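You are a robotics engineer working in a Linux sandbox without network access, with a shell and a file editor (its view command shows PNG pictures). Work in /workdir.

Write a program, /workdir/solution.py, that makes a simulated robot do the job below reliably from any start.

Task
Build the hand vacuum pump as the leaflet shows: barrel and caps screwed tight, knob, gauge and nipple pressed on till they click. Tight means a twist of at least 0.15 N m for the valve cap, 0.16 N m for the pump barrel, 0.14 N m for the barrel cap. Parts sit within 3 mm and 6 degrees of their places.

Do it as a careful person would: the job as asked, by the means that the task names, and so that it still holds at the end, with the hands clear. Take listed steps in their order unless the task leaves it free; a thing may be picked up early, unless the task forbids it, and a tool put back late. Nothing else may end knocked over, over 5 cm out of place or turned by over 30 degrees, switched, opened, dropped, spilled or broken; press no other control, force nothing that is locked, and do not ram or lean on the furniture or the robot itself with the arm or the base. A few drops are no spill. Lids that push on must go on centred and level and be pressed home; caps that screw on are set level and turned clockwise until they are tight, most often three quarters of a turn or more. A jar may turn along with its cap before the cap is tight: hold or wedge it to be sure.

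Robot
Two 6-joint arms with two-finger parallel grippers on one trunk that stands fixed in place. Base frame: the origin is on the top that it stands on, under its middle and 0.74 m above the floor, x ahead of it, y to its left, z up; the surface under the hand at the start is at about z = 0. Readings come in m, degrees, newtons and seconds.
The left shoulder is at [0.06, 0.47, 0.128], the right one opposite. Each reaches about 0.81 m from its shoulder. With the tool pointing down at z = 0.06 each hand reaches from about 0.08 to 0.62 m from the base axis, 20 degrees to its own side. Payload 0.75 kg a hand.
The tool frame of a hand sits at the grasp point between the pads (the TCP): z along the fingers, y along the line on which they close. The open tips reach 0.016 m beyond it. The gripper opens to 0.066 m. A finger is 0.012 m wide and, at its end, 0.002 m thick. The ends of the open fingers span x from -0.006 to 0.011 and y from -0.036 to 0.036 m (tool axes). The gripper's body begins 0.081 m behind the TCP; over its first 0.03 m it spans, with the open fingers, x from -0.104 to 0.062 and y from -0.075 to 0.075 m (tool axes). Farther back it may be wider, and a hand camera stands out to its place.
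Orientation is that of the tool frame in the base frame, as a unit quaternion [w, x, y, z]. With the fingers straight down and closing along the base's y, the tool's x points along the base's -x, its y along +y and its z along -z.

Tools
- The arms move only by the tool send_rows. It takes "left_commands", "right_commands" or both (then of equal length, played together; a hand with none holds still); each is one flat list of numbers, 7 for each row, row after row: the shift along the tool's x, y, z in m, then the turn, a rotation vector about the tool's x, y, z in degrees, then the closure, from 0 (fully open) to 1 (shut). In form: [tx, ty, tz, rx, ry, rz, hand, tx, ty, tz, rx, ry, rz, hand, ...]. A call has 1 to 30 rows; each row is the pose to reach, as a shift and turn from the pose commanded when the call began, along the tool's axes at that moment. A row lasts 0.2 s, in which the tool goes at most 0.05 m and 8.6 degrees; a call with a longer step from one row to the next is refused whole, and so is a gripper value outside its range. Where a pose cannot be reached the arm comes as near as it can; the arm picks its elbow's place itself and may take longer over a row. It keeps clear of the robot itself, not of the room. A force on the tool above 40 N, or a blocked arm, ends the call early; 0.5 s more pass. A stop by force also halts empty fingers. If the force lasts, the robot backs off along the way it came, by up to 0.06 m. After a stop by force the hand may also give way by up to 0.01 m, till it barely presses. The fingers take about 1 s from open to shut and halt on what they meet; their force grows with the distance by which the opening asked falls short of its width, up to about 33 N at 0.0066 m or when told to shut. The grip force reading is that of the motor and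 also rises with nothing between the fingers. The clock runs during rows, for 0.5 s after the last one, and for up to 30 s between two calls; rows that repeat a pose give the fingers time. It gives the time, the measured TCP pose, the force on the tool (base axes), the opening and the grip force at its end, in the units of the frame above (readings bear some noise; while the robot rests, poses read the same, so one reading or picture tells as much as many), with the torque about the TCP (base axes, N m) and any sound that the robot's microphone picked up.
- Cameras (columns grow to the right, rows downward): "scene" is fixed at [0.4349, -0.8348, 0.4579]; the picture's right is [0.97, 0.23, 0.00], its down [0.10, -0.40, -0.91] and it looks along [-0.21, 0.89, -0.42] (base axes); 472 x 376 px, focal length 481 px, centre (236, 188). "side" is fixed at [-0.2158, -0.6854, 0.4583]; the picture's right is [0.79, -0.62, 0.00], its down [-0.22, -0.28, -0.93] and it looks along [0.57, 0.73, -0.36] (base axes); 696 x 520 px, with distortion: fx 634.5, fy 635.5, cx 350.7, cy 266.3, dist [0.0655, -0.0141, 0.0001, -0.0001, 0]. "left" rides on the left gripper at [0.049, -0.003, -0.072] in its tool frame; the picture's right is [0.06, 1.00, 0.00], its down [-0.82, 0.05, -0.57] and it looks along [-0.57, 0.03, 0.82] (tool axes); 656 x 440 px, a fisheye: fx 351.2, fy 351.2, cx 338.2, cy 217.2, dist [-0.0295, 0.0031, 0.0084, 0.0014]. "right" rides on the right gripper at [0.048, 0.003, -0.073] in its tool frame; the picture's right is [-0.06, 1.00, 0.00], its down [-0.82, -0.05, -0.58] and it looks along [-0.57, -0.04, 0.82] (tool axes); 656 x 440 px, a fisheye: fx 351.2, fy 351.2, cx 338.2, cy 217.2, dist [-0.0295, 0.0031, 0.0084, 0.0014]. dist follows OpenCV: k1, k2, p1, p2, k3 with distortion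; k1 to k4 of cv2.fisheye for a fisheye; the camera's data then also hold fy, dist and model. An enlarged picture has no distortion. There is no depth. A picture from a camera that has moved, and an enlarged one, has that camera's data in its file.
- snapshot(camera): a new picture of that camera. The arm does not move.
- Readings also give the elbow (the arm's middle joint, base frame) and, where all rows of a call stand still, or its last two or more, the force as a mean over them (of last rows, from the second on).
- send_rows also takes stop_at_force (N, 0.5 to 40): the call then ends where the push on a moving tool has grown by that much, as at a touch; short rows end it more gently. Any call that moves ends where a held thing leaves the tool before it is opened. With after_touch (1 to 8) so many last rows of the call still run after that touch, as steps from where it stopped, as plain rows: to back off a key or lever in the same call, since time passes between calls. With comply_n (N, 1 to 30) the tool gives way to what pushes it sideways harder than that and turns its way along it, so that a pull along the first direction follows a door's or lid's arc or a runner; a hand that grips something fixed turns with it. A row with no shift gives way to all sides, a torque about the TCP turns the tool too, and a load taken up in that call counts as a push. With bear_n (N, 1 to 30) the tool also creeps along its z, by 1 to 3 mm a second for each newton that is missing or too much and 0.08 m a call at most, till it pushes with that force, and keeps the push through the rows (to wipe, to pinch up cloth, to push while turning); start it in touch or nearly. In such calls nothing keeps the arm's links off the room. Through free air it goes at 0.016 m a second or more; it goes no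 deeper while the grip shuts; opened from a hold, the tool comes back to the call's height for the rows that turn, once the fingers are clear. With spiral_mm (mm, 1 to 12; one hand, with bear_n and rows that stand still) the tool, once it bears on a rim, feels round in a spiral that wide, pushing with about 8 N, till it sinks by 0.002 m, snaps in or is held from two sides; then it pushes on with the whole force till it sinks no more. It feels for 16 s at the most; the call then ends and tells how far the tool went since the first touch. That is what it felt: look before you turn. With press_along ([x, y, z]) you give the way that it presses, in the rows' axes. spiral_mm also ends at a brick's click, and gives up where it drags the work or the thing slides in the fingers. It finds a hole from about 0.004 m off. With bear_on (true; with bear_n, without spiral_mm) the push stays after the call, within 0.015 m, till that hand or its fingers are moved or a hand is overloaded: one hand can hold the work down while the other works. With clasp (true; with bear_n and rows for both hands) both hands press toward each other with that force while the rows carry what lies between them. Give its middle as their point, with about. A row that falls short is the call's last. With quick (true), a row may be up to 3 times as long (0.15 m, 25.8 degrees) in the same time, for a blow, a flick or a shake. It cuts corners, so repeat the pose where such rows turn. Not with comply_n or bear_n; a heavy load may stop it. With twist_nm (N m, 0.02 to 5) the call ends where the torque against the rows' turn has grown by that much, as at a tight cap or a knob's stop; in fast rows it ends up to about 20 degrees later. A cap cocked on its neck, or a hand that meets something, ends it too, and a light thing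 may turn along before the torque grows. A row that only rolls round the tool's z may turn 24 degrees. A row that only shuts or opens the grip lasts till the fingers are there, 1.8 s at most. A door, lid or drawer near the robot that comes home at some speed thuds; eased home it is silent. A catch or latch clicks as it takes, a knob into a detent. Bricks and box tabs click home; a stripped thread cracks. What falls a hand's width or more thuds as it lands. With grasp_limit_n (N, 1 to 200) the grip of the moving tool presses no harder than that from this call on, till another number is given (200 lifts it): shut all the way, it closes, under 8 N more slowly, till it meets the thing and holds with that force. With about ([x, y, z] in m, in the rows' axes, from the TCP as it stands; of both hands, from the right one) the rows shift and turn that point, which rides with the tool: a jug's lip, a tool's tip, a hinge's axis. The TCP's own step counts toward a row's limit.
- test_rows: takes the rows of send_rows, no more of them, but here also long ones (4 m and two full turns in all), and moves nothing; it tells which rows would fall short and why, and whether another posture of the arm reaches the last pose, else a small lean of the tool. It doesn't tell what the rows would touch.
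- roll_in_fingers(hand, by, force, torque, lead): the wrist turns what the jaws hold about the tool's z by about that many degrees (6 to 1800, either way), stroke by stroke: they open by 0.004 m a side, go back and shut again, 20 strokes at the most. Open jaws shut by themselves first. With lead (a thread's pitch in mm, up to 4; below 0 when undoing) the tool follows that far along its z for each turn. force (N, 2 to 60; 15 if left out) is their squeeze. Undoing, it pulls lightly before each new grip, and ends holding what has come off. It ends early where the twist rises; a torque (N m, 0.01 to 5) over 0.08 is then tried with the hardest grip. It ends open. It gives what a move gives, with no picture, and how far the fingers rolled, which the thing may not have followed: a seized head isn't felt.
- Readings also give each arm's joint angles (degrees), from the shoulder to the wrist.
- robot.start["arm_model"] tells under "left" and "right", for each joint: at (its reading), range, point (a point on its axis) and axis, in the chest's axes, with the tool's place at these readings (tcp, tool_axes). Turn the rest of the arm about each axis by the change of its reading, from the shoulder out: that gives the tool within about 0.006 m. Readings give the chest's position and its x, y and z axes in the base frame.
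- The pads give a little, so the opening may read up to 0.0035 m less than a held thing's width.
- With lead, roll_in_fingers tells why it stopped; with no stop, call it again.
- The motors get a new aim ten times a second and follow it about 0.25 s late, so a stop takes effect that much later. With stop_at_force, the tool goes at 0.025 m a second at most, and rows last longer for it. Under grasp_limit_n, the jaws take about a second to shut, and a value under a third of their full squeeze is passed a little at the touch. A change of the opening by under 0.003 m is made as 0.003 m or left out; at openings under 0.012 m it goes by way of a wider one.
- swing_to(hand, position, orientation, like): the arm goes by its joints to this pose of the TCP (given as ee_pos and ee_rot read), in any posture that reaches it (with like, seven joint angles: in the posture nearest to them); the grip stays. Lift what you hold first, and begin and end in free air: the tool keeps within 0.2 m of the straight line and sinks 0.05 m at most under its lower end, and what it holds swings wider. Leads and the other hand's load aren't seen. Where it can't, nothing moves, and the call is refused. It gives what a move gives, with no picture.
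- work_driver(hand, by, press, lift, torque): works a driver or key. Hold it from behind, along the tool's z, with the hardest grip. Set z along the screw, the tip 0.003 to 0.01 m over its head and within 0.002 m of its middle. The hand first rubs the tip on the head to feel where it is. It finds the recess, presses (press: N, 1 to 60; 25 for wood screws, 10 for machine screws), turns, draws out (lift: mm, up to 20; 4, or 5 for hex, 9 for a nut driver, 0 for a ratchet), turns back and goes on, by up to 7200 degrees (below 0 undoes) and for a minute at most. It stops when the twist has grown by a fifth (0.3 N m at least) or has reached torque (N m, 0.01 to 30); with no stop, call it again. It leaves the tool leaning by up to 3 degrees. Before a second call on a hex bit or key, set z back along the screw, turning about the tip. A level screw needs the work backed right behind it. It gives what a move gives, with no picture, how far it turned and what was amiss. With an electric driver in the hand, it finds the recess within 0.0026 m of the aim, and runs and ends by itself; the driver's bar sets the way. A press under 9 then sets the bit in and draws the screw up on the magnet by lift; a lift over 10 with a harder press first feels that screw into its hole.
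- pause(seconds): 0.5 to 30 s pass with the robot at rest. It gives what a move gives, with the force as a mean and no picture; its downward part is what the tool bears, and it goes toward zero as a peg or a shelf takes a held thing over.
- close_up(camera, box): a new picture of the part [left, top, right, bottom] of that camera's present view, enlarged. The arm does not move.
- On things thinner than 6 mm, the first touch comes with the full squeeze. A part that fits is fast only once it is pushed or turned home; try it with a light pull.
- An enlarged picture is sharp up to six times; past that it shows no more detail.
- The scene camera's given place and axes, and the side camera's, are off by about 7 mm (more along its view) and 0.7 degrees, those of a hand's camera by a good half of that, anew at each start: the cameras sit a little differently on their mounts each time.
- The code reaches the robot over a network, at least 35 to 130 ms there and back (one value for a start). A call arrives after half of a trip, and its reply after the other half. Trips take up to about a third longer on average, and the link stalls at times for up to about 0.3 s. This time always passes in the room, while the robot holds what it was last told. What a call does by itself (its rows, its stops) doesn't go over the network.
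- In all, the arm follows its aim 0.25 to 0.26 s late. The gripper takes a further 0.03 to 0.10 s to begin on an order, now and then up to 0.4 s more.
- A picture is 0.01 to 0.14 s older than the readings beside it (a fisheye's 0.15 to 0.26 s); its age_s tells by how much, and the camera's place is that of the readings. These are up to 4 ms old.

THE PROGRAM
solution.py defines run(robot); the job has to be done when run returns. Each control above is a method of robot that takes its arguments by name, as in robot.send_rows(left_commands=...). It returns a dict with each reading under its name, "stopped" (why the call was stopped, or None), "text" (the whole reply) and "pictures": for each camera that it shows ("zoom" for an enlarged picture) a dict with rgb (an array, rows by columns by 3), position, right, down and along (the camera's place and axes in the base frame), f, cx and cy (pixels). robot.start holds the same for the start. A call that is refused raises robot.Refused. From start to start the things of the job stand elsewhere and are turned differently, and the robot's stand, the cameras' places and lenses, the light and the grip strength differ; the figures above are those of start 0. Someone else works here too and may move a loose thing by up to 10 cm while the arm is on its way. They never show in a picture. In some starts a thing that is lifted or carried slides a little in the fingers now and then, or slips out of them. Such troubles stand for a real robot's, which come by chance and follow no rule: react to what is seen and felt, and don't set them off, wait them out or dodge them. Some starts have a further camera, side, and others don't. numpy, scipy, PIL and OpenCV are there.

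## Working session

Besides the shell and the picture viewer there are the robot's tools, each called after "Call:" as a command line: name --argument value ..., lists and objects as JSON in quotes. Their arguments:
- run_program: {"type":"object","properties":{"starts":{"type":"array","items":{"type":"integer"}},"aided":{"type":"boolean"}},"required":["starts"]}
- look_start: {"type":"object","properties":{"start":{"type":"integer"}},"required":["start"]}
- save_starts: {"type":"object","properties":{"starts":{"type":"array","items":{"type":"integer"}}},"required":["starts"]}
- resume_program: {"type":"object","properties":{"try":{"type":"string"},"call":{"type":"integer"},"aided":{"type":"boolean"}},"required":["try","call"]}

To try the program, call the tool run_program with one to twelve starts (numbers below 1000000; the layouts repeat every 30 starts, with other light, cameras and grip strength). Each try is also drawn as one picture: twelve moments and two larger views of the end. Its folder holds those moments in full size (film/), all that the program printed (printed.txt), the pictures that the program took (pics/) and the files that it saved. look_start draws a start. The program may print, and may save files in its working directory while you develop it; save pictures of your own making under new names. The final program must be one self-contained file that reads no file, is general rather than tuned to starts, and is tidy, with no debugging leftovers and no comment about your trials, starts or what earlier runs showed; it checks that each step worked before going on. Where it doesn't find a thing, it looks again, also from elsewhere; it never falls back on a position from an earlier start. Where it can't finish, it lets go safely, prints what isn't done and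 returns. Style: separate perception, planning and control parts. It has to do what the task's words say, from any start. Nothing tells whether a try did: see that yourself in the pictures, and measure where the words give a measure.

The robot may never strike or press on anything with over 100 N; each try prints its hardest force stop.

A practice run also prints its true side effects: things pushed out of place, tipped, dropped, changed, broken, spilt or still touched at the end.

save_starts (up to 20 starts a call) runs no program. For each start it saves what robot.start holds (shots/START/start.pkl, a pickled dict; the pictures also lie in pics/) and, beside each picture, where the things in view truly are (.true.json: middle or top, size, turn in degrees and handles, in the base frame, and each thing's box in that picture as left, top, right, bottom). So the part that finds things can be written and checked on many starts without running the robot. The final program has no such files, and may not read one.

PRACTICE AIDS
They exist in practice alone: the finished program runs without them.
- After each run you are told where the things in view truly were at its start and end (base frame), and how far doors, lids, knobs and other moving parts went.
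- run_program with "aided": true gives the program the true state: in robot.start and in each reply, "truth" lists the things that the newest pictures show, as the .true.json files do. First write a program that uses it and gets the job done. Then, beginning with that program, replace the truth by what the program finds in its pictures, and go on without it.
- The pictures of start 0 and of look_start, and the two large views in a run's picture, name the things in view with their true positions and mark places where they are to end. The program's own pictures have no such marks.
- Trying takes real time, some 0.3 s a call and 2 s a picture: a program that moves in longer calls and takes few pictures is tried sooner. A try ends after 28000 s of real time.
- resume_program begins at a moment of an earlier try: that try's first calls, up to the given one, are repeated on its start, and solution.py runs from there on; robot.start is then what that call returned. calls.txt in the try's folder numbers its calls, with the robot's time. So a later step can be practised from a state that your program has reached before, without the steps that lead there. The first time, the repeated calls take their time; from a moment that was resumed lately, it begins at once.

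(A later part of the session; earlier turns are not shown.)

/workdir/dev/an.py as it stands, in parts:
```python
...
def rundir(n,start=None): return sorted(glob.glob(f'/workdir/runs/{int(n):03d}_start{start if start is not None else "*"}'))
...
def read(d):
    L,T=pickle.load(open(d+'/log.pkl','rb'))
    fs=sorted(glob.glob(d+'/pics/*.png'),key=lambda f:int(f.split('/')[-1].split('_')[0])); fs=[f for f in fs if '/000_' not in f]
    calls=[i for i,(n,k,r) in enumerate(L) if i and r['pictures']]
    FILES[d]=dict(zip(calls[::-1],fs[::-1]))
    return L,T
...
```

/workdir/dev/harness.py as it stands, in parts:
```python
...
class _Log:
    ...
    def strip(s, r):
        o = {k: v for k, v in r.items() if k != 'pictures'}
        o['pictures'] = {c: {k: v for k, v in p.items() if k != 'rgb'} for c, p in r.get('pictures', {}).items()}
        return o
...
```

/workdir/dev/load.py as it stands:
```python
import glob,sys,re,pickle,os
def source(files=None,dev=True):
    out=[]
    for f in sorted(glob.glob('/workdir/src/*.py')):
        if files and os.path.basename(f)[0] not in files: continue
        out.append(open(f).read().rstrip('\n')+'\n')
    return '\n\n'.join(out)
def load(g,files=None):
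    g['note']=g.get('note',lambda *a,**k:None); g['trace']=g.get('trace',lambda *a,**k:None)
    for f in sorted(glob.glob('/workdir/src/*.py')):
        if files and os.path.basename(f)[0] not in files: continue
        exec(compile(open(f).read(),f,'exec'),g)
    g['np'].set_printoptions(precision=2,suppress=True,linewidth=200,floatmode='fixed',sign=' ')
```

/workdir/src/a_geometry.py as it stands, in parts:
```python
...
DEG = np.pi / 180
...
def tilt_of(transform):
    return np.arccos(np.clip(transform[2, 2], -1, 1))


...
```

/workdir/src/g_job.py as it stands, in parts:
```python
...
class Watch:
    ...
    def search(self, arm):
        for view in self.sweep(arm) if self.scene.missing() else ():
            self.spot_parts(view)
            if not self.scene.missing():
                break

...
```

```bash
cd /workdir; awk '/PLAN inlet/{p=1} p' runs/029_start62/notes.txt | cut -c1-150 | grep -v candidate | head -120
```

```text
[80] PLAN inlet valve right cost 0.7 pitch 22 take 61 give 59 None
[82] move left [ 280.00  450.00  260.00] az -0 [-1.16  1.19 -1.91]
[83] move right [ 362.20   72.42   74.57] az 61 [ 3.32 -5.72 -6.45]
[86] confirm inlet valve match 0.92 [-11.23   6.41   2.24] [ 359.82   94.72    5.24] tilt 0.1
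[87]    glide right [ 2.24 -1.08 -7.88] [-1.08  0.13 -0.08] z 50.4 F [ -8.50 -18.60  -1.60] 
[90] confirm inlet valve match 0.92 [-0.11 -0.14  0.09] [ 359.72   94.58    5.33] tilt 0.1
[91]    glide right [ 1.20  1.37 -2.95] [-0.04 -0.09  0.11] z 41.0 F [ 0.50  2.40  1.90] 
[92]    glide right [-0.41 -1.06 -2.14] [-0.24  0.08 -0.02] z 37.1 F [ 0.90  2.50  3.70] 
[93] gripped inlet valve 13.7
[94]    glide right [-0.66 -1.26 -4.07] [-0.46  0.22  0.14] z 59.1 F [-0.90  1.10 -6.10] 
[95] move right [ 321.14 -170.57   97.28] az 59 [-1.63  2.77  1.79]
[97] foot right support 0.52 n 557 miss [ 0.39  0.20 -0.11] [-0.01  0.00 -0.13] surprise 0
[98] in hand inlet valve match 0.96 [-0.32 -0.05  0.03] [ 0.01 -0.02]
[99]    glide right [-1.64 -1.10  1.71] [ 0.37  0.05  0.58] z 73.1 F [-5.90 -6.50 -0.70] 
[101] foot right support 0.52 n 576 miss [ 0.50  0.73  0.26] [ 0.14 -0.08  0.12] surprise 2
[102] in hand inlet valve match 0.86 [ 0.49  0.43  0.07] [ 0.00 -0.01]
[103]    glide right [ 0.29 -1.07  0.92] [ 0.25 -0.01 -0.50] z 67.2 F [ 1.70  0.70  4.20] 
[104]    glide right [ 1.11 -0.00  0.96] [ 0.27 -0.28 -0.36] z 64.2 F [ 0.00 -2.40  2.60] 
[105]    glide right [-0.68 -0.44  0.61] [ 0.04 -0.07  0.17] z 60.4 F [ 1.30  0.50  3.70] 
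[106]    glide right [ 0.13 -0.18  0.15] [ 0.04 -0.32  0.27] z 52.9 F [ 0.40  1.60  4.00] 
[107]    glide right [ 0.20  0.30  5.16] [ 0.33 -0.28  0.10] z 50.9 F [-2.00 -1.60 13.70] 
[107] lowered inlet valve 21.2 rest 18.0
[108]    press 4 z 50.9 [ 0.44  0.15] F [-1.30 -1.30 12.20] w 13.7 False
[109]    press 8 z 51.0 [ 0.44  0.20] F [ 0.80 -1.10 15.00] w 13.7 False
[109] CAUGHT inlet valve 21.2 rim 31.5 attempt 0 force 8
[110]    glide right [-0.16 -0.09 -1.41] [-0.26  0.22 -0.39] z 61.6 F [ 0.20 -1.70 -5.90] 
[112] foot right support 0.46 n 511 miss [-0.09 -0.08 -0.10] [ 0.19 -0.06 -0.03] surprise 1
[113] in hand inlet valve match 0.92 [-0.27 -0.12 -0.01] [-0.02 -0.01]
[114]    glide right [-0.66  0.35  0.61] [ 0.01 -0.11  0.29] z 60.4 F [ 0.90  2.50  4.70] 
[115]    glide right [ 0.51 -0.06  0.29] [ 0.09  0.11 -0.07] z 53.1 F [ 0.40  1.40  4.20] 
[116]    glide right [ 0.18 -0.05  5.21] [ 0.16  0.00 -0.01] z 51.0 F [-1.30 -3.80 15.60] 
[116] lowered inlet valve 21.2 rest 18.0
[117]    press 4 z 51.0 [ 0.25  0.00] F [ 0.50 -1.50 13.00] w 13.7 False
[118]    press 8 z 51.1 [ 0.39 -0.06] F [ 0.40 -0.70 13.60] w 13.7 False
[118] CAUGHT inlet valve 21.3 rim 31.5 attempt 1 force 8
[119]    glide right [-0.67 -0.05 -1.50] [-0.03  0.41  0.19] z 61.6 F [-0.50 -1.10 -6.00] 
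[121] foot right support 0.47 n 506 miss [-0.13  0.11  0.06] [ 0.18  0.01 -0.03] surprise 1
[122] in hand inlet valve match 0.90 [ 0.16  0.20  0.26] [-0.02  0.02]
[123]    glide right [ 0.00  0.35  1.48] [-0.03 -0.06 -0.47] z 61.0 F [ 0.40  0.50  3.80] 
[124]    glide right [ 0.03  1.35  6.73] [ 0.39 -0.38 -0.26] z 59.3 F [-3.40 -2.50 17.20] 
[124] lowered inlet valve 29.8 rest 18.0
[125]    press 4 z 55.3 [-0.92  0.12] F [ 2.50  3.30  4.60] w 13.7 False
[126]    press 4 z 51.0 [-1.23 -0.02] F [ 2.10  3.90  4.10] w 13.7 False
[127]    press 4 z 50.8 [-0.53  0.54] F [-1.50 -0.20 12.20] w 13.7 False
[128]    press 8 z 50.8 [-0.59  0.53] F [-0.10 -0.30 16.30] w 13.7 False
[128] CAUGHT inlet valve 21.3 rim 31.5 attempt 2 force 8
[129]    glide right [-0.36 -0.81 -1.64] [-0.19 -0.09  0.29] z 61.2 F [ 0.40 -1.10 -6.20] 
[131] foot right support 0.45 n 501 miss [ 0.10  0.04  0.21] [ 0.11 -0.02  0.04] surprise 1
[132] in hand inlet valve match 0.91 [-1.08 -0.03  0.53] [-0.05  0.28]
[133]    glide right [ 0.87 -0.90  1.26] [ 0.09 -0.00 -0.37] z 60.2 F [ 1.20  0.80  4.50] 
[134]    glide right [ 0.76  0.34  0.99] [ 0.15 -0.27  0.14] z 53.0 F [ 1.10  0.20  4.70] 
[135]    glide right [ 0.73  0.22  5.69] [ 0.30 -0.32  0.16] z 50.7 F [-1.10 -4.10 16.80] 
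[135] lowered inlet valve 21.7 rest 18.0
[136]    press 4 z 50.6 [ 0.86  0.08] F [-0.70  0.50 10.60] w 13.7 False
[137]    press 8 z 50.7 [ 0.95  0.14] F [ 1.40 -1.30 15.70] w 13.7 False
[137] CAUGHT inlet valve 21.7 rim 31.5 attempt 3 force 8
[138]    glide right [-0.01 -0.49 -1.96] [-0.14  0.12 -0.27] z 60.7 F [ 0.50 -1.00 -5.90] 
[140] foot right support 0.47 n 509 miss [ 0.15 -0.22  0.05] [ 0.08 -0.01 -0.03] surprise 0
[141] in hand inlet valve match 0.92 [ 0.32 -0.23 -0.02] [-0.04  0.27]
[142]    glide right [ 0.16 -0.33  0.85] [-0.12 -0.18  0.12] z 59.8 F [ 0.90  2.20  3.50] 
[143]    glide right [ 0.71  0.82  7.50] [ 0.54 -0.47  0.19] z 59.5 F [-3.00 -4.60 16.70] 
[143] lowered inlet valve 30.6 rest 18.0
[144]    press 4 z 54.7 [-0.84 -0.60] F [ 1.80  1.50  3.60] w 13.5 False
[145]    press 4 z 50.7 [-0.84 -0.30] F [ 0.00  1.00  6.60] w 13.5 False
[146]    press 4 z 50.7 [-0.76 -0.19] F [-1.40 -2.30 15.80] w 13.5 False
[147]    press 8 z 50.8 [-0.79 -0.28] F [-2.30 -1.80 16.90] w 13.5 False
[147] CAUGHT inlet valve 21.8 rim 31.5 attempt 4 force 8
[148]    glide right [ 0.41 -0.35 -2.34] [-0.16  0.34  0.03] z 60.4 F [-1.20 -0.60 -7.00] 
[150] foot right support 0.47 n 505 miss [-0.06  0.20  0.00] [ 0.13 -0.02 -0.00] surprise 0
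[151] in hand inlet valve match 0.92 [-1.43  0.36  0.54] [-0.01  5.43]
[152]    glide right [-0.94  0.32  0.33] [-0.00  0.08  0.38] z 58.3 F [ 5.70  7.60 -1.60] 
[153]    glide right [-0.15  0.44  2.13] [ 0.53 -0.35 -0.18] z 53.1 F [-0.90 -1.90  2.40] 
[154]    glide right [ 0.65  1.64  6.59] [ 0.73 -0.42  0.14] z 50.6 F [-3.30 -2.70 14.40] 
[154] lowered inlet valve 22.7 rest 18.0
[155]    press 4 z 50.6 [ 0.62  1.48] F [-0.90 -0.30  6.60] w 13.5 False
[156]    press 8 z 50.6 [ 0.64  1.45] F [  0.90   0.80  11.20] w 13.5 False
[156] CAUGHT inlet valve 22.6 rim 31.5 attempt 5 force 8
[157]    glide right [-0.01 -0.14 -1.36] [-0.14  0.21 -0.29] z 61.3 F [-0.40 -0.40 -7.30] 
[159] foot right support 0.46 n 517 miss [ 0.07 -0.03 -0.15] [ 0.11  0.06  0.07] surprise 1
[160] in hand inlet valve match 0.90 [ 0.19 -0.55 -0.62] [ 0.01 -0.00]
[161]    glide right [-0.02  0.92  1.38] [-0.14 -0.17  0.24] z 60.0 F [ 1.80 -0.10  4.30] 
[162]    glide right [ 1.07  0.92  6.78] [ 0.33 -0.28  0.06] z 58.4 F [-4.30 -5.40 16.90] 
[162] lowered inlet valve 29.8 rest 18.0
[163]    press 4 z 54.6 [ 0.63 -1.12] F [ 1.80  1.50  2.90] w 13.5 False
[164]    press 4 z 50.8 [ 0.38 -0.75] F [ 2.30  0.50  7.30] w 13.5 False
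[165]    press 4 z 50.9 [ 0.54 -0.15] F [-1.30 -2.50 15.10] w 13.5 False
[166]    press 8 z 50.9 [ 0.65 -0.29] F [-1.60 -0.80 12.60] w 13.5 False
[166] CAUGHT inlet valve 22.3 rim 31.5 attempt 6 force 8
[167]    glide right [-0.27 -0.12 -1.48] [-0.03  0.06  0.12] z 61.4 F [-0.10 -0.40 -6.90] 
[169] foot right support 0.45 n 512 miss [ 0.03  0.27  0.02] [ 0.09 -0.01 -0.07] surprise 0
[170] in hand inlet valve match 0.89 [-0.70  0.40  0.43] [ 0.01  0.21]
[171]    glide right [-0.30  1.07  1.12] [ 0.21 -0.23 -0.10] z 59.3 F [-0.30  2.70  4.40] 
[172]    glide right [-0.18  0.51  0.82] [ 0.23  0.03  0.12] z 52.0 F [ 0.40  1.70  4.10] 
[173]    glide right [-0.25  1.31  6.69] [ 0.16 -0.30  0.22] z 50.9 F [-3.50 -6.00 17.40] 
[173] lowered inlet valve 22.7 rest 18.0
[174]    press 4 z 50.9 [-0.03  1.21] F [-2.60 -1.60  7.10] w 13.5 False
[175]    press 8 z 50.8 [-0.00  1.12] F [-0.40  1.70 13.60] w 13.5 False
[175] CAUGHT inlet valve 22.7 rim 31.5 attempt 7 force 8
[176]    glide right [ 0.49 -0.58 -2.52] [-0.12  0.65  0.07] z 60.3 F [ 0.30 -0.90 -7.40] 
[178] foot right support 0.44 n 514 miss [-0.08 -0.14 -0.27] [ 0.11  0.03  0.02] surprise 1
[179] in hand inlet valve match 0.90 [ 0.20 -0.30 -0.21] [ 0.02  0.15]
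[180]    glide right [-0.13 -0.07  1.11] [ 0.07 -0.20  0.05] z 59.5 F [ 0.80  2.20  5.60] 
[181]    glide right [ 0.01  1.06  7.86] [ 0.84 -0.52 -0.23] z 59.2 F [-6.70 -4.50 16.60] 
[181] lowered inlet valve 31.0 rest 18.0
[182]    press 4 z 55.2 [-1.95 -0.08] F [-0.70  1.70  2.20] w 13.5 False
[183]    press 4 z 50.8 [-2.12  0.49] F [-0.10  1.70  7.60] w 13.5 False
[184]    press 4 z 50.8 [-1.41  0.77] F [-3.20 -1.00 16.40] w 13.5 False
[185]    press 8 z 50.8 [-1.36  0.56] F [  0.90   1.60  14.10] w 13.5 False
[185] CAUGHT inlet valve 22.5 rim 31.5 attempt 8 force 8
[186]    glide right [ 0.28 -0.80 -0.93] [-0.23 -0.12  0.14] z 61.9 F [ 0.70 -2.10 -6.40] 
[188] foot right support 0.45 n 516 miss [ 0.03 -0.26  0.32] [ 0.08  0.01  0.02] surprise 1
[189] in hand inlet valve match 0.89 [-1.18 -0.01  0.58] [ 0.21  3.94]
[190]    glide right [ 0.00 -0.15  1.16] [-0.33 -0.26 -0.08] z 58.6 F [ 5.70  5.30 -0.80] 
[191]    glide right [ 1.59 -0.63  6.72] [ 0.38 -0.39  0.08] z 57.1 F [-4.00 -6.40 17.10] 
[191] lowered inlet valve 29.8 rest 18.0
[192]    press 4 z 53.7 [ 1.14 -2.13] F [ 3.40  1.00  4.50] w 13.5 False
[193]    press 4 z 50.8 [ 1.09 -1.62] F [ 2.70 -1.00  9.10] w 13.5 False
[194]    press 4 z 50.9 [ 1.43 -1.14] F [-0.30 -5.40 15.00] w 13.5 False
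[195]    press 8 z 50.8 [ 1.59 -1.29] F [-0.20 -2.00 14.80] w 13.5 False
[195] CAUGHT inlet valve 23.4 rim 31.5 attempt 9 force 8
```

View /workdir/runs/029_start77/film.png

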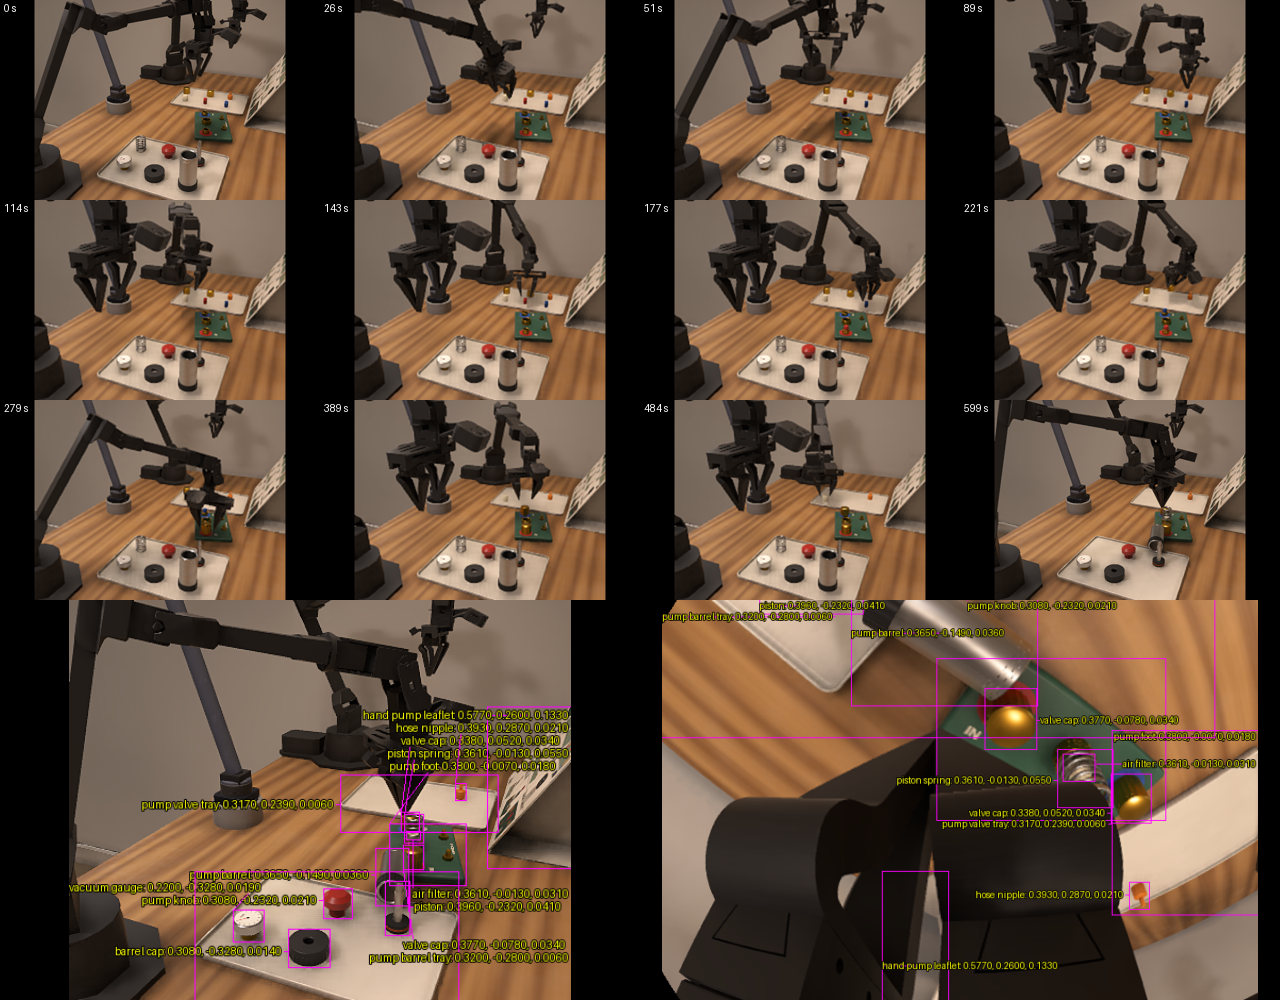

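```bash
cd /workdir; for s in 60 78 88 89 72 84 86 66 69 77; do echo == $s; grep -E "CAUGHT|TROUBLE|NOT SEEN|CLICK.*False|PRESS (pump|hose|vac)|PLAN.*\[|surprise ([2-9][0-9]|[0-9]{3})|END" runs/029_start$s/notes.txt | sed -E 's/ +/ /g; s/\[ /[/g' | cut -c1-130; done; grep -h "CHECK" runs/029_start*/notes.txt | python3 -c "
import sys,re,collections,numpy as np
np.set_printoptions(precision=2,suppress=True,linewidth=200)
d=collections.defaultdict(list)
for l in sys.stdin:
    m=re.search(r'CHECK (.*) match ([-\d.]+) \[(.*?)\] tilt ([\d.]+) TRUE (.*) \[.*\] z (\d+)',l)
    if m: d[m[1],m[5]==m[1],int(m[6])].append([float(m[2]),*map(float,m[3].split()),float(m[4])])
for k,v in sorted(d.items()):
    v=np.array(v); print(k,len(v),'match',v[:,0].min(),'lat %.1f'%np.hypot(v[:,1],v[:,2]).max(),'dz',v[:,3].min(),v[:,3].max(),'tilt',v[:,4].max())
"
```

```text
== 60
[68] foot left support 0.62 n 471 miss [2.20 1.11 -0.35] [-0.84 -0.08 0.27] surprise 27
[550] foot right support 0.70 n 533 miss [0.86 -0.59 -1.31] [-0.49 -0.70 0.23] surprise 23
[661] PLAN hose nipple left cost 3.2 pitch 0 take -30 give -57 [0.26 0.16 0.00]
[680] FOOT NOT SEEN
[708] foot right support 0.66 n 420 miss [-0.00 0.55 2.08] [-0.10 -1.05 -0.33] surprise 31
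[728] PLAN vacuum gauge right cost 4.0 pitch 30 take 82 give 72 [0.26 0.16 0.00]
[746] FOOT NOT SEEN
[794] END real 1594 s, cpu 87 s, sim 1242.0
== 78
[58] foot left support 0.57 n 600 miss [1.68 1.69 1.73] [0.23 -0.30 -0.92] surprise 23
[642] PLAN vacuum gauge right cost 2.7 pitch 22 take 71 give 72 [0.26 0.15 0.00]
[661] FOOT NOT SEEN
[710] END real 1355 s, cpu 75 s, sim 1071.1
== 88
[7] foot right support 0.64 n 600 miss [-7.59 5.12 -0.22] [-1.44 -2.23 -0.28] surprise 23
[10] foot right support 0.57 n 600 miss [-6.58 -5.24 4.17] [-1.91 -0.41 0.33] surprise 44
[604] PLAN hose nipple left cost 2.8 pitch 0 take -34 give -65 [0.21 0.16 0.00]
[699] CAUGHT vacuum gauge 38.1 rim 37.5 attempt 0 force 8
[708] CAUGHT vacuum gauge 38.1 rim 37.5 attempt 1 force 8
[718] CAUGHT vacuum gauge 37.4 rim 37.5 attempt 2 force 8
[728] CAUGHT vacuum gauge 37.9 rim 37.5 attempt 3 force 8
[738] CAUGHT vacuum gauge 37.9 rim 37.5 attempt 4 force 8
[748] CAUGHT vacuum gauge 38.0 rim 37.5 attempt 5 force 8
[758] CAUGHT vacuum gauge 37.9 rim 37.5 attempt 6 force 8
[768] CAUGHT vacuum gauge 37.6 rim 37.5 attempt 7 force 8
[789] END real 1491 s, cpu 80 s, sim 1101.6
== 89
[66] foot left support 0.57 n 600 miss [-1.13 1.87 -0.24] [-0.45 -0.78 -0.82] surprise 20
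[658] PLAN vacuum gauge right cost 2.7 pitch 38 take 112 give 78 [0.21 0.20 0.00]
[677] FOOT NOT SEEN
[724] END real 1350 s, cpu 80 s, sim 1047.9
== 72
[698] CAUGHT vacuum gauge 38.0 rim 37.5 attempt 0 force 8
[707] CAUGHT vacuum gauge 37.9 rim 37.5 attempt 1 force 8
[717] CAUGHT vacuum gauge 37.8 rim 37.5 attempt 2 force 8
[727] CAUGHT vacuum gauge 38.2 rim 37.5 attempt 3 force 8
[737] CAUGHT vacuum gauge 38.7 rim 37.5 attempt 4 force 8
[757] END real 1491 s, cpu 71 s, sim 1144.3
== 84
[719] END real 1489 s, cpu 67 s, sim 1098.0
== 86
[726] END real 1468 s, cpu 68 s, sim 1114.4
== 66
[691] CAUGHT vacuum gauge 34.6 rim 37.5 attempt 0 force 8
[701] CAUGHT vacuum gauge 35.2 rim 37.5 attempt 1 force 8
[711] CAUGHT vacuum gauge 35.3 rim 37.5 attempt 2 force 8
[733] END real 1371 s, cpu 75 s, sim 1036.8
== 69
[66] foot left support 0.45 n 600 miss [3.12 2.54 4.58] [1.33 -0.64 -0.02] surprise 31
[69] foot left support 0.58 n 600 miss [-4.27 3.01 0.48] [0.95 0.30 -0.21] surprise 21
[94] TROUBLE the inlet valve wasn't where it had been
[622] PLAN hose nipple left cost 3.0 pitch 0 take -34 give -50 [0.35 0.13 0.00]
[641] FOOT NOT SEEN
[730] END real 1375 s, cpu 82 s, sim 1060.9
== 77
[403] TROUBLE the right arm didn't get where it was sent
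[403] END real 760 s, cpu 49 s, sim 599.1
('air filter', True, 18) 10 match 0.97 lat 1.1 dz 0.07 0.52 tilt 0.0
('air filter', True, 20) 2 match 0.98 lat 0.6 dz -4.07 -4.04 tilt 0.0
('air filter', True, 21) 1 match 0.98 lat 0.7 dz -3.24 -3.24 tilt 0.0
('air filter', True, 22) 3 match 0.98 lat 0.3 dz -2.87 -2.25 tilt 0.0
('air filter', True, 23) 2 match 0.97 lat 0.6 dz -1.28 -1.19 tilt 0.0
('air filter', True, 24) 1 match 0.98 lat 0.4 dz -1.03 -1.03 tilt 0.0
('air filter', True, 26) 1 match 0.99 lat 0.2 dz 1.22 1.22 tilt 0.0
('barrel cap', False, 76) 1 match 0.82 lat 1.1 dz 0.12 0.12 tilt 0.1
('barrel cap', True, 96) 9 match 0.73 lat 1.4 dz -0.77 0.48 tilt 0.3
('barrel cap', True, 102) 8 match 0.77 lat 0.9 dz -1.25 0.27 tilt 0.2
('hose nipple', True, 24) 9 match 0.84 lat 2.4 dz -1.4 -0.39 tilt 0.2
('inlet valve', True, 18) 10 match 0.87 lat 0.9 dz -0.72 0.14 tilt 0.0
('outlet valve', True, 18) 10 match 0.89 lat 0.9 dz -0.74 0.61 tilt 0.0
('piston', True, 76) 9 match 0.56 lat 0.6 dz -0.66 0.37 tilt 0.2
('piston spring', True, 34) 10 match 0.88 lat 2.6 dz -1.6 3.91 tilt 0.6
('pump barrel', True, 18) 9 match 0.78 lat 1.3 dz -1.32 -0.74 tilt 0.7
('pump barrel', True, 24) 9 match 0.8 lat 1.6 dz -1.42 -0.62 tilt 0.7
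('pump knob', True, 136) 9 match 0.88 lat 0.8 dz -0.54 0.85 tilt 0.1
('vacuum gauge', True, 24) 9 match 0.88 lat 1.9 dz -1.97 1.05 tilt 0.5
('valve cap', False, 18) 1 match 0.89 lat 0.7 dz -1.41 -1.41 tilt 0.2
('valve cap', True, 20) 19 match 0.8 lat 1.0 dz -1.54 0.47 tilt 0.3
('valve cap', True, 24) 20 match 0.86 lat 1.1 dz -0.83 0.71 tilt 0.3
```

```bash
cd /workdir; awk '/PLAN vacuum/{p=1} p' runs/029_start88/notes.txt | cut -c1-150 | grep -v candidate | grep -E "PLAN|confirm|gripped|in hand|CAUGHT|lowered|seated|CHECK|CLICK|foot"; awk '/PLAN vacuum/{p=1} p' runs/029_start66/notes.txt | cut -c1-150 | grep -E "PLAN|confirm|gripped|in hand|CAUGHT|lowered|seated|CHECK|CLICK"; cat dev/z7.py; ls runs/029_start88/pics | tail -5
```

```text
[672] PLAN vacuum gauge right cost 0.9 pitch -25 take 30 give -12 None
[677] confirm vacuum gauge match 0.89 [ 0.15 -1.62  3.00] [ 222.74 -377.81    6.00] tilt 0.2
[681] confirm vacuum gauge match 0.90 [-0.39 -0.10 -0.89] [ 222.35 -377.91    5.10] tilt 0.1
[686] gripped vacuum gauge 38.2
[690] foot right support 0.68 n 571 miss [ 1.86  1.08  0.54] [ 0.24  0.15 -0.07] surprise 6
[691] in hand vacuum gauge match 0.92 [-0.35  1.44 -1.85] [-0.02 -0.04]
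[694] foot right support 0.64 n 600 miss [ 0.25  0.28  0.19] [ 0.18  0.23  0.00] surprise 2
[695] in hand vacuum gauge match 0.95 [ 5.36  0.36  1.28] [ -0.79 -12.67]
[698] lowered vacuum gauge 38.1 rest 25.0
[699] CAUGHT vacuum gauge 38.1 rim 37.5 attempt 0 force 8
[702] foot right support 0.67 n 600 miss [-0.45 -0.11  0.48] [-0.27 -0.06 -0.02] surprise 4
[703] in hand vacuum gauge match 0.92 [ 0.07 -0.62 -0.02] [-0.01 -0.04]
[707] lowered vacuum gauge 38.1 rest 25.0
[708] CAUGHT vacuum gauge 38.1 rim 37.5 attempt 1 force 8
[711] foot right support 0.67 n 600 miss [ 0.11  0.24  0.00] [-0.20 -0.01 -0.01] surprise 1
[712] in hand vacuum gauge match 0.92 [-0.17  0.12 -0.30] [-0.03 -0.04]
[716] lowered vacuum gauge 37.3 rest 25.0
[718] CAUGHT vacuum gauge 37.4 rim 37.5 attempt 2 force 8
[721] foot right support 0.67 n 600 miss [-0.07 -0.06  0.14] [-0.19 -0.03  0.03] surprise 1
[722] in hand vacuum gauge match 0.92 [-0.10 -0.28  0.25] [ 0.00 -0.05]
[726] lowered vacuum gauge 38.3 rest 25.0
[728] CAUGHT vacuum gauge 37.9 rim 37.5 attempt 3 force 8
[731] foot right support 0.66 n 600 miss [ 0.24  0.01  0.18] [-0.13 -0.01 -0.03] surprise 1
[732] in hand vacuum gauge match 0.92 [ 0.12  0.05  0.22] [ 0.03 -0.08]
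[736] lowered vacuum gauge 38.0 rest 25.0
[738] CAUGHT vacuum gauge 37.9 rim 37.5 attempt 4 force 8
[741] foot right support 0.66 n 600 miss [-0.01 -0.00  0.16] [-0.16  0.03  0.02] surprise 1
[742] in hand vacuum gauge match 0.92 [ 0.13  0.19  0.06] [ 0.02 -0.08]
[746] lowered vacuum gauge 37.8 rest 25.0
[748] CAUGHT vacuum gauge 38.0 rim 37.5 attempt 5 force 8
[751] foot right support 0.67 n 600 miss [-0.06 -0.00 -0.00] [-0.10  0.01  0.01] surprise 0
[752] in hand vacuum gauge match 0.92 [-0.13  0.02 -0.03] [ 0.04 -0.08]
[756] lowered vacuum gauge 38.0 rest 25.0
[758] CAUGHT vacuum gauge 37.9 rim 37.5 attempt 6 force 8
[761] foot right support 0.66 n 600 miss [ 0.09  0.08 -0.01] [-0.10  0.00 -0.02] surprise 0
[762] in hand vacuum gauge match 0.93 [-0.21  0.04  0.18] [ 0.04 -0.09]
[766] lowered vacuum gauge 37.6 rest 25.0
[768] CAUGHT vacuum gauge 37.6 rim 37.5 attempt 7 force 8
[771] foot right support 0.68 n 600 miss [-0.23 -0.01  0.22] [-0.11  0.09  0.00] surprise 1
[772] in hand vacuum gauge match 0.93 [ 0.13  0.01  0.09] [ 0.05 -0.10]
[777] lowered vacuum gauge 27.6 rest 25.0
[778] seated vacuum gauge 26.9 rest 25.0 attempt 8 force 4
[782] CLICK vacuum gauge True
[787] foot right support 0.67 n 600 miss [ 0.43  0.44 -0.00] [ 0.43  0.11  0.04] surprise 5
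[788] CHECK vacuum gauge match 0.88 [ 1.57  1.05  1.05] tilt 0.1 TRUE vacuum gauge [ 8.00  4.00  1.00] z 24 tilt 0
[663] PLAN vacuum gauge right cost 1.4 pitch -15 take 40 give 151 None
[669] confirm vacuum gauge match 0.96 [-2.43  2.48 -0.98] [ 216.26 -334.88    2.02] tilt 0.1
[673] confirm vacuum gauge match 0.95 [-0.05  0.16 -0.17] [ 216.21 -334.72    1.85] tilt 0.1
[678] gripped vacuum gauge 38.5
[683] in hand vacuum gauge match 0.88 [ 0.14  0.30  0.48] [ 0.01  0.01]
[687] in hand vacuum gauge match 0.93 [ 2.54 -0.62 -0.11] [-1.91 -7.23]
[689] lowered vacuum gauge 35.0 rest 25.0
[691] CAUGHT vacuum gauge 34.6 rim 37.5 attempt 0 force 8
[695] in hand vacuum gauge match 0.91 [-0.07 -0.32  0.74] [-0.01 -0.08]
[699] lowered vacuum gauge 35.2 rest 25.0
[701] CAUGHT vacuum gauge 35.2 rim 37.5 attempt 1 force 8
[705] in hand vacuum gauge match 0.91 [-0.19 -0.05 -0.03] [-0.01 -0.05]
[709] lowered vacuum gauge 35.4 rest 25.0
[711] CAUGHT vacuum gauge 35.3 rim 37.5 attempt 2 force 8
[715] in hand vacuum gauge match 0.91 [ 0.08 -0.37 -0.16] [-0.03 -0.07]
[720] lowered vacuum gauge 26.2 rest 25.0
[721] seated vacuum gauge 24.8 rest 25.0 attempt 3 force 4
[726] CLICK vacuum gauge True
[732] CHECK vacuum gauge match 0.95 [-0.88  0.64 -0.50] tilt 0.0 TRUE vacuum gauge [-0.00 -2.00 -1.00] z 24 tilt 0
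from an import *
# usage: z7.py cols run:start:call ...
ims=[]; cols=int(sys.argv[1]); size=min(656,1400//cols); C={}
for a in sys.argv[2:]:
    n,s,c=a.split(':'); d=rundir(n,s)[0]; L,T=C[d]=C.get(d) or read(d); c=int(c)
    fits=[k for kind,i,k in T if kind=='fit' and k['view']['call']==c]
    if not fits: im=cv2.imread(FILES[d][c]); ims.append(label(cv2.resize(im,None,fx=size/im.shape[1],fy=size/im.shape[1],interpolation=cv2.INTER_AREA),a)); continue
    k=fits[-1]; v=mkview(d,k['view']); sc=size/v.size[0]; im=cv2.resize(bgr(v),None,fx=sc,fy=sc,interpolation=cv2.INTER_AREA)
    ev=max(1,len(k['pixels'])//(80 if v.fisheye is None else 200)); ims.append(label(drawfit(v,dict(pixels=k['pixels'][::ev],trust=k['trust'][::ev]),sc,im),'%s %.2f'%(a,k['trust'].mean())))
sheet(ims,cols)
827_zoom.png
842_right.json
842_right.png
843_zoom.json
843_zoom.png
```

```bash
cd /workdir/dev; python3 z7.py 3 029:88:691 029:88:695 029:88:703 029:66:683 029:66:687 029:72:694; python3 - <<'E'
from an import *
d=rundir('029','88')[0]; L,T=read(d)
for c in (691,695,703):
    print(c,[ (t['name'],t['centre'],t.get('tilt')) for t in L[c][2].get('truth',[]) if 'gauge' in t['name']], [k['match'] for kind,i,k in T if kind=='examine' and i==c])
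E
```

```text
691 [('vacuum gauge', [0.341, -0.048, 0.082], 1)] [[np.float64(0.9184384815445055), np.float64(0.957199532524354)]]
695 [('vacuum gauge', [0.326, -0.044, 0.056], 1)] [[np.float64(0.8536432864379492), np.float64(0.9543510473808379)]]
703 [('vacuum gauge', [0.323, -0.042, 0.063], 13)] [[np.float64(0.9209846837456811), np.float64(0.9398572676924063)]]
```

View /workdir/dev/img/a.png

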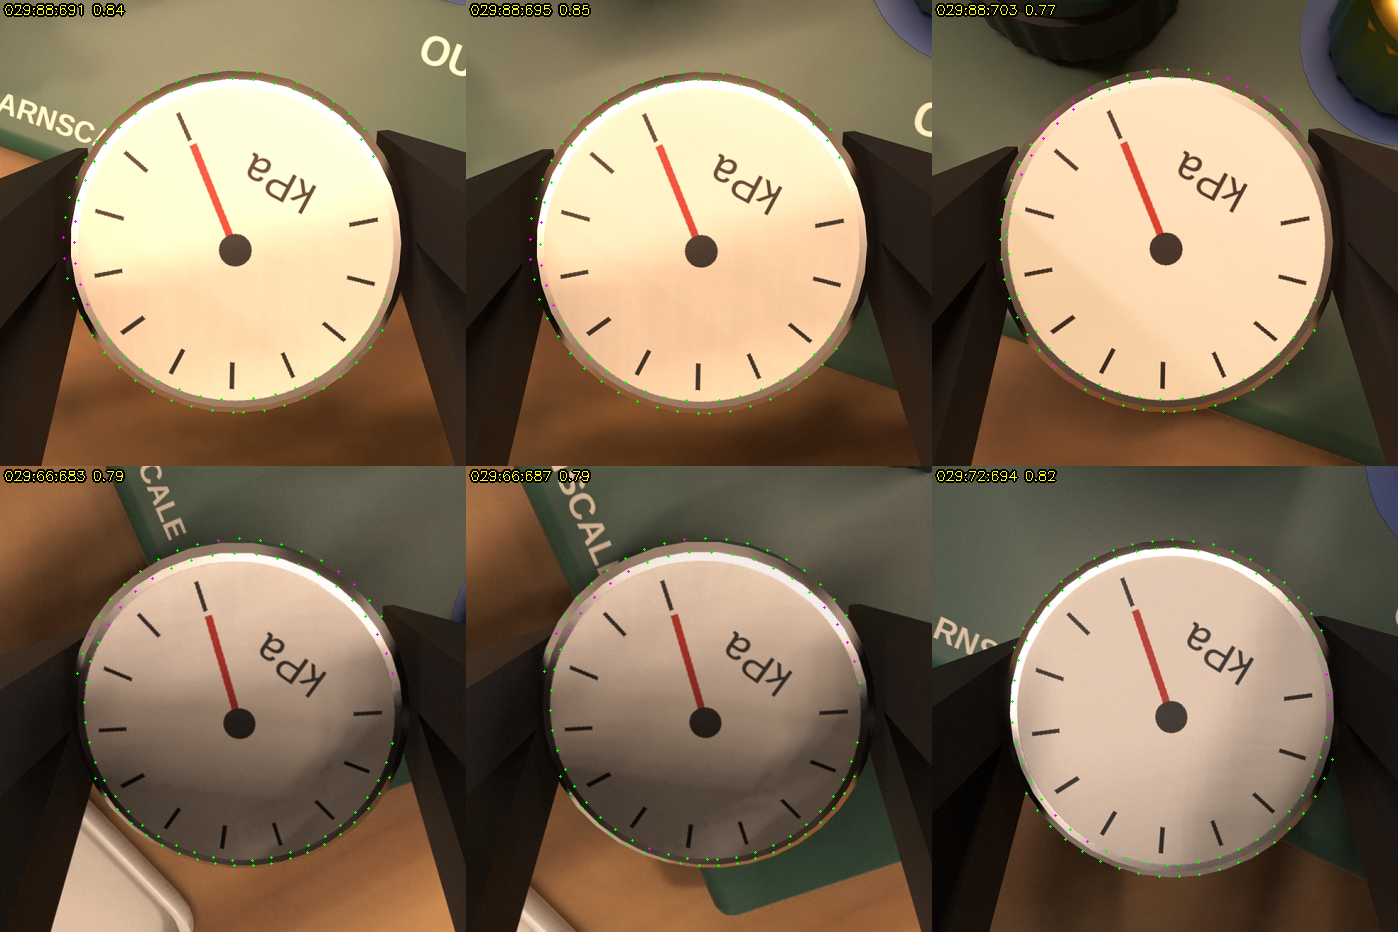

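```bash
cd /workdir/dev; cat an.py | head -60; cat > t1.py <<'E'
from an import *
import glob
for d in sorted(glob.glob('/workdir/runs/029_*')):
    L,T=read(d)
    notes={}
    for l in open(d+'/notes.txt'):
        if l[0]=='[' and any(w in l for w in ('in hand','CHECK','confirm')): notes[int(l[1:l.index(']')])]=l.strip()
    for kind,i,k in T:
        if kind=='examine' and i in notes:
            a,b=k['match']; name=notes[i].split('match')[0].split('] ')[1]
            tr=[t for t in L[i][2].get('truth',[]) if t['name'] in name and 'tilt' in t]
            tr=min(tr,key=lambda t:norm(np.array(t['centre'])-k['pose'][:3,3])) if tr else {}
            if b>a+0.05 or tr.get('tilt',0)>2: print(d[-7:],i,name,'%.2f %.2f'%(a,b),'fit tilt %.1f'%(tilt_of(k['pose'])/DEG),'true',tr.get('tilt'))
E
python3 t1.py
```

```text
import sys; sys.path.insert(0,'/workdir/dev')
import load,pickle,glob,cv2
TR=[]
def trace(kind,**k): TR.append((kind,k))
load.load(globals())
cv2.setLogLevel(0)
def rundir(n,start=None): return sorted(glob.glob(f'/workdir/runs/{int(n):03d}_start{start if start is not None else "*"}'))
FILES={}
def read(d):
    L,T=pickle.load(open(d+'/log.pkl','rb'))
    fs=sorted(glob.glob(d+'/pics/*.png'),key=lambda f:int(f.split('/')[-1].split('_')[0])); fs=[f for f in fs if '/000_' not in f]
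    calls=[i for i,(n,k,r) in enumerate(L) if i and r['pictures']]
    FILES[d]=dict(zip(calls[::-1],fs[::-1]))
    return L,T
def mkview(d,v):
    V=View.__new__(View); V.__dict__.update(v); f=FILES[d][v['call']] if v['call'] else f"{d}/pics/000_{v['side']}.png"
    V.rgb=cv2.imread(f)[:,:,::-1].astype(np.float32); return V
def truths(L,i=None):
    out={}
    for n,k,r in (L if i is None else L[i:i+1]):
        for t in r.get('truth',[]) or []: out[(t['name'],tuple(t['centre']))]=t
    return list(out.values())
def bgr(v,g=1): return ((v.rgb[:,:,::-1]/255)**g*255).astype(np.uint8).copy()
def drawfit(v,k,scale=1,im=None):
    if im is None: im=cv2.resize(bgr(v),None,fx=scale,fy=scale,interpolation=cv2.INTER_AREA if scale<1 else cv2.INTER_CUBIC)
    for p,a in zip(k['pixels'],k['trust']): cv2.circle(im,tuple(np.round((p+.5)*scale-.5).astype(int).tolist()),1,(0,255,0) if a>.5 else (255,0,255),-1)
    return im
def sheet(ims,cols,name='a',size=None):
    if size: ims=[cv2.resize(i,size,interpolation=cv2.INTER_AREA) for i in ims]
    h=max(i.shape[0] for i in ims); w=max(i.shape[1] for i in ims); ims=[cv2.copyMakeBorder(i,0,h-i.shape[0],0,w-i.shape[1],0) for i in ims]
    ims+=[ims[0]*0]*(-len(ims)%cols); cv2.imwrite(f'/workdir/dev/img/{name}.png',np.vstack([np.hstack(ims[k:k+cols]) for k in range(0,len(ims),cols)]))
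def label(im,t): cv2.putText(im,str(t),(4,14),0,.45,(0,0,0),3); cv2.putText(im,str(t),(4,14),0,.45,(0,255,255),1); return im
start62 151 in hand inlet valve  0.70 0.92 fit tilt 5.8 true 6
start62 189 in hand inlet valve  0.80 0.89 fit tilt 4.1 true 4
start62 218 in hand inlet valve  0.84 0.86 fit tilt 0.4 true 4
start62 228 in hand inlet valve  0.84 0.85 fit tilt 0.4 true 3
start62 237 in hand inlet valve  0.86 0.87 fit tilt 0.4 true 3
start62 246 in hand inlet valve  0.78 0.86 fit tilt 4.7 true 5
start66 683 in hand vacuum gauge  0.88 0.94 fit tilt 0.9 true 1
start66 687 in hand vacuum gauge  0.84 0.93 fit tilt 6.8 true 1
start66 695 in hand vacuum gauge  0.91 0.92 fit tilt 0.4 true 6
start66 705 in hand vacuum gauge  0.91 0.93 fit tilt 0.2 true 5
start66 715 in hand vacuum gauge  0.91 0.92 fit tilt 0.2 true 5
start69 363 confirm piston spring  0.79 0.85 fit tilt 0.4 true 0
start72 365 confirm piston spring  0.73 0.81 fit tilt 0.2 true 0
start72 511 CHECK piston  0.56 0.63 fit tilt 0.1 true 0
start72 694 in hand vacuum gauge  0.86 0.94 fit tilt 11.5 true 2
start72 702 in hand vacuum gauge  0.95 0.95 fit tilt 0.3 true 9
start72 711 in hand vacuum gauge  0.94 0.93 fit tilt 0.1 true 7
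start72 721 in hand vacuum gauge  0.94 0.92 fit tilt 0.6 true 6
start72 731 in hand vacuum gauge  0.90 0.93 fit tilt 0.3 true 4
start78 349 confirm piston spring  0.77 0.83 fit tilt 0.1 true 0
start78 353 confirm piston spring  0.71 0.79 fit tilt 0.0 true 0
start78 625 in hand hose nipple  0.70 0.77 fit tilt 0.6 true 1
start86 397 in hand piston spring  0.63 0.69 fit tilt 0.5 true 1
start88 342 confirm piston spring  0.77 0.87 fit tilt 10.9 true 0
start88 346 confirm piston spring  0.75 0.84 fit tilt 7.8 true 0
start88 695 in hand vacuum gauge  0.85 0.95 fit tilt 12.9 true 1
start88 703 in hand vacuum gauge  0.92 0.94 fit tilt 0.3 true 13
start88 712 in hand vacuum gauge  0.92 0.94 fit tilt 0.2 true 13
start88 722 in hand vacuum gauge  0.92 0.92 fit tilt 0.1 true 12
start88 732 in hand vacuum gauge  0.92 0.92 fit tilt 0.5 true 11
start88 742 in hand vacuum gauge  0.92 0.92 fit tilt 0.3 true 11
start88 752 in hand vacuum gauge  0.92 0.93 fit tilt 0.3 true 11
start88 762 in hand vacuum gauge  0.93 0.93 fit tilt 0.7 true 10
start88 772 in hand vacuum gauge  0.93 0.93 fit tilt 0.5 true 9
start88 788 CHECK vacuum gauge  0.88 0.94 fit tilt 0.1 true 0
start89 358 confirm piston spring  0.75 0.82 fit tilt 0.1 true 0
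start89 678 in hand vacuum gauge  0.62 0.67 fit tilt 1.7 true 2
```

```bash
cd /workdir/dev; python3 - <<'E'
from an import *
d=rundir('029','77')[0]; L,T=read(d)
print(L[403][2]['text']); print({k:v for k,v in L[403][2].items() if k not in('text','truth')})
print(L[395][2]['truth'][:3])
E
ls /workdir/runs/029_start77; cat /workdir/runs/029_start77/printed.txt; ls /workdir/runs/029_start77/film; cat /workdir/dev/load.py; grep -h "^\[[0-9]*\] foot " /workdir/runs/029_*/notes.txt | awk '{print $5}' | sort -n | awk '{a[NR]=$1} END{print a[1],a[int(NR*.01)],a[int(NR*.05)],a[int(NR*.25)],a[int(NR*.5)],NR}'; grep -h -A2 "foot lost" /workdir/runs/029_*/notes.txt | grep -v "lost \[\]" | grep -A2 "foot lost" | cut -c1-120 | head -30
```

```text
time_s: 599.1
left_ee_pos: [0.2759, 0.4516, 0.2574]
left_ee_rot: [0.0, 0.038, 0.999, -0.016]
left_force: [0.2, -0.2, -0.1]
left_torque: [-0.01, 0.02, 0.03]
left_gripper_width: 0.04
left_grasp_force: 0.0
left_joint angles: [3.2, -26.7, 0.0, 110.1, 1.8, 96.6, -0.9]
left_elbow: [-0.021, 0.4751, 0.4227]
right_ee_pos: [0.374, -0.1365, 0.1486]
right_ee_rot: [0.057, -0.44, 0.895, 0.042]
right_force: [4.8, 3.2, 1.3]
right_torque: [-0.06, 0.12, 0.04]
right_gripper_width: 0.0
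right_grasp_force: 26.0
right_joint angles: [45.7, 15.2, 0.0, 85.5, 2.5, 71.6, -7.4]
right_elbow: [0.1551, -0.3729, 0.4019]
right joints allow a turn about the tool's z of: [180.0, -160.0]
chest position: [0.0, 0.0002, 0.1279]
chest axes: [[1.0, 0.0, 0.0], [0.0, 1.0, 0.0], [0.0, 0.0, 1.0]]
stopped in row 9 (right hand): the held thing left the tool; the commanded pose is now the measured one
{'stopped': 'stopped in row 9 (right hand): the held thing left the tool; the commanded pose is now the measured one', 'time_s': 599.1, 'left_ee_pos': [0.2759, 0.4516, 0.2574], 'left_ee_rot': [0.0, 0.038, 0.999, -0.016], 'left_force': [0.2, -0.2, -0.1], 'left_torque': [-0.01, 0.02, 0.03], 'left_gripper_width': 0.04, 'left_grasp_force': 0.0, 'left_joint angles': [3.2, -26.7, 0.0, 110.1, 1.8, 96.6, -0.9], 'left_elbow': [-0.021, 0.4751, 0.4227], 'right_ee_pos': [0.374, -0.1365, 0.1486], 'right_ee_rot': [0.057, -0.44, 0.895, 0.042], 'right_force': [4.8, 3.2, 1.3], 'right_torque': [-0.06, 0.12, 0.04], 'right_gripper_width': 0.0, 'right_grasp_force': 26.0, 'right_joint angles': [45.7, 15.2, 0.0, 85.5, 2.5, 71.6, -7.4], 'right_elbow': [0.1551, -0.3729, 0.4019], "right joints allow a turn about the tool's z of": [180.0, -160.0], 'chest position': [0.0, 0.0002, 0.1279], 'chest axes': [[1.0, 0.0, 0.0], [0.0, 1.0, 0.0], [0.0, 0.0, 1.0]], 'stopped in row 9 (right hand)': 'the held thing left the tool; the commanded pose is now the measured one', 'pictures': {}, 'real': 2.7764625549316406}
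[{'name': 'pump foot', 'centre': [0.38, -0.007, 0.018], 'size': [0.196, 0.118, 0.036], 'yaw': 106.0, 'tilt': 0, 'foot_top_z': [0.0, 0.036]}, {'name': 'air filter', 'centre': [0.361, -0.013, 0.031], 'size': [0.024, 0.024, 0.026], 'yaw': -59.0, 'tilt': 1, 'foot_top_z': [0.018, 0.044]}, {'name': 'inlet valve', 'centre': [0.377, -0.079, 0.031], 'size': [0.015, 0.015, 0.026], 'yaw': -52.0, 'tilt': 0, 'foot_top_z': [0.018, 0.044]}]
calls.txt
film
film.png
log.pkl
notes.txt
pics
printed.txt
solution.py
CRASH
00_0s.png
01_26s.png
02_51s.png
03_89s.png
04_114s.png
05_143s.png
06_177s.png
07_221s.png
08_279s.png
09_389s.png
10_484s.png
11_599s.png
import glob,sys,re,pickle,os
def source(files=None,dev=True):
    out=[]
    for f in sorted(glob.glob('/workdir/src/*.py')):
        if files and os.path.basename(f)[0] not in files: continue
        out.append(open(f).read().rstrip('\n')+'\n')
    return '\n\n'.join(out)
def load(g,files=None):
    g['note']=g.get('note',lambda *a,**k:None); g['trace']=g.get('trace',lambda *a,**k:None)
    for f in sorted(glob.glob('/workdir/src/*.py')):
        if files and os.path.basename(f)[0] not in files: continue
        exec(compile(open(f).read(),f,'exec'),g)
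    g['np'].set_printoptions(precision=2,suppress=True,linewidth=200,floatmode='fixed',sign=' ')
  0.47 0.56 0.61 644
[7] foot lost [(np.float64(0.09), 600)]
[7] search_foot right 0.79 [ 0.46 -0.06  0.00] 85.0
[7] foot right support 0.65 n 600 miss [  1.06 -14.64   3.24] [ 0.16  0.44 -0.43] surprise 13
--
[53] foot lost [(np.float64(0.02), 600)]
[53] search_foot left 0.77 [ 0.44 -0.06  0.00] 85.0
[53] foot left support 0.48 n 600 miss [-3.33 26.42 23.20] [ 0.93  2.40 -1.60] surprise 9
--
[746] foot lost [(0.0, 0)]
[746] search_foot right 0.0 [ 0.01  0.15  0.00] 119.99999999999999
[746] FOOT NOT SEEN
--
[63] foot lost [(np.float64(0.1), 549)]
[63] search_foot left 0.5 [ 0.34 -0.07  0.00] 5.0
[63] foot left support 0.46 n 491 miss [ -1.65   7.22 -10.77] [-1.17 -1.19  2.83] surprise 13
--
[641] foot lost [(np.float64(0.28), 41)]
[641] search_foot left 0.02 [ 0.49  0.32  0.00] 305.0
[641] FOOT NOT SEEN
--
[7] foot lost [(np.float64(0.05), 600)]
[7] search_foot right 0.61 [ 0.38 -0.02  0.00] 105.0
[7] foot right support 0.57 n 600 miss [  7.30  16.61   0.68] [ 0.59 -0.02  0.10] surprise 10
--
[59] foot lost [(np.float64(0.03), 600)]
[59] search_foot left 0.83 [ 0.37 -0.00  0.00] 100.0
[59] foot left support 0.51 n 600 miss [14.65 15.82 -3.69] [ 0.34  0.53 -3.17] surprise 9
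--
[52] foot lost [(np.float64(0.03), 600)]
[52] search_foot left 0.87 [ 0.31 -0.05  0.00] 115.0
```

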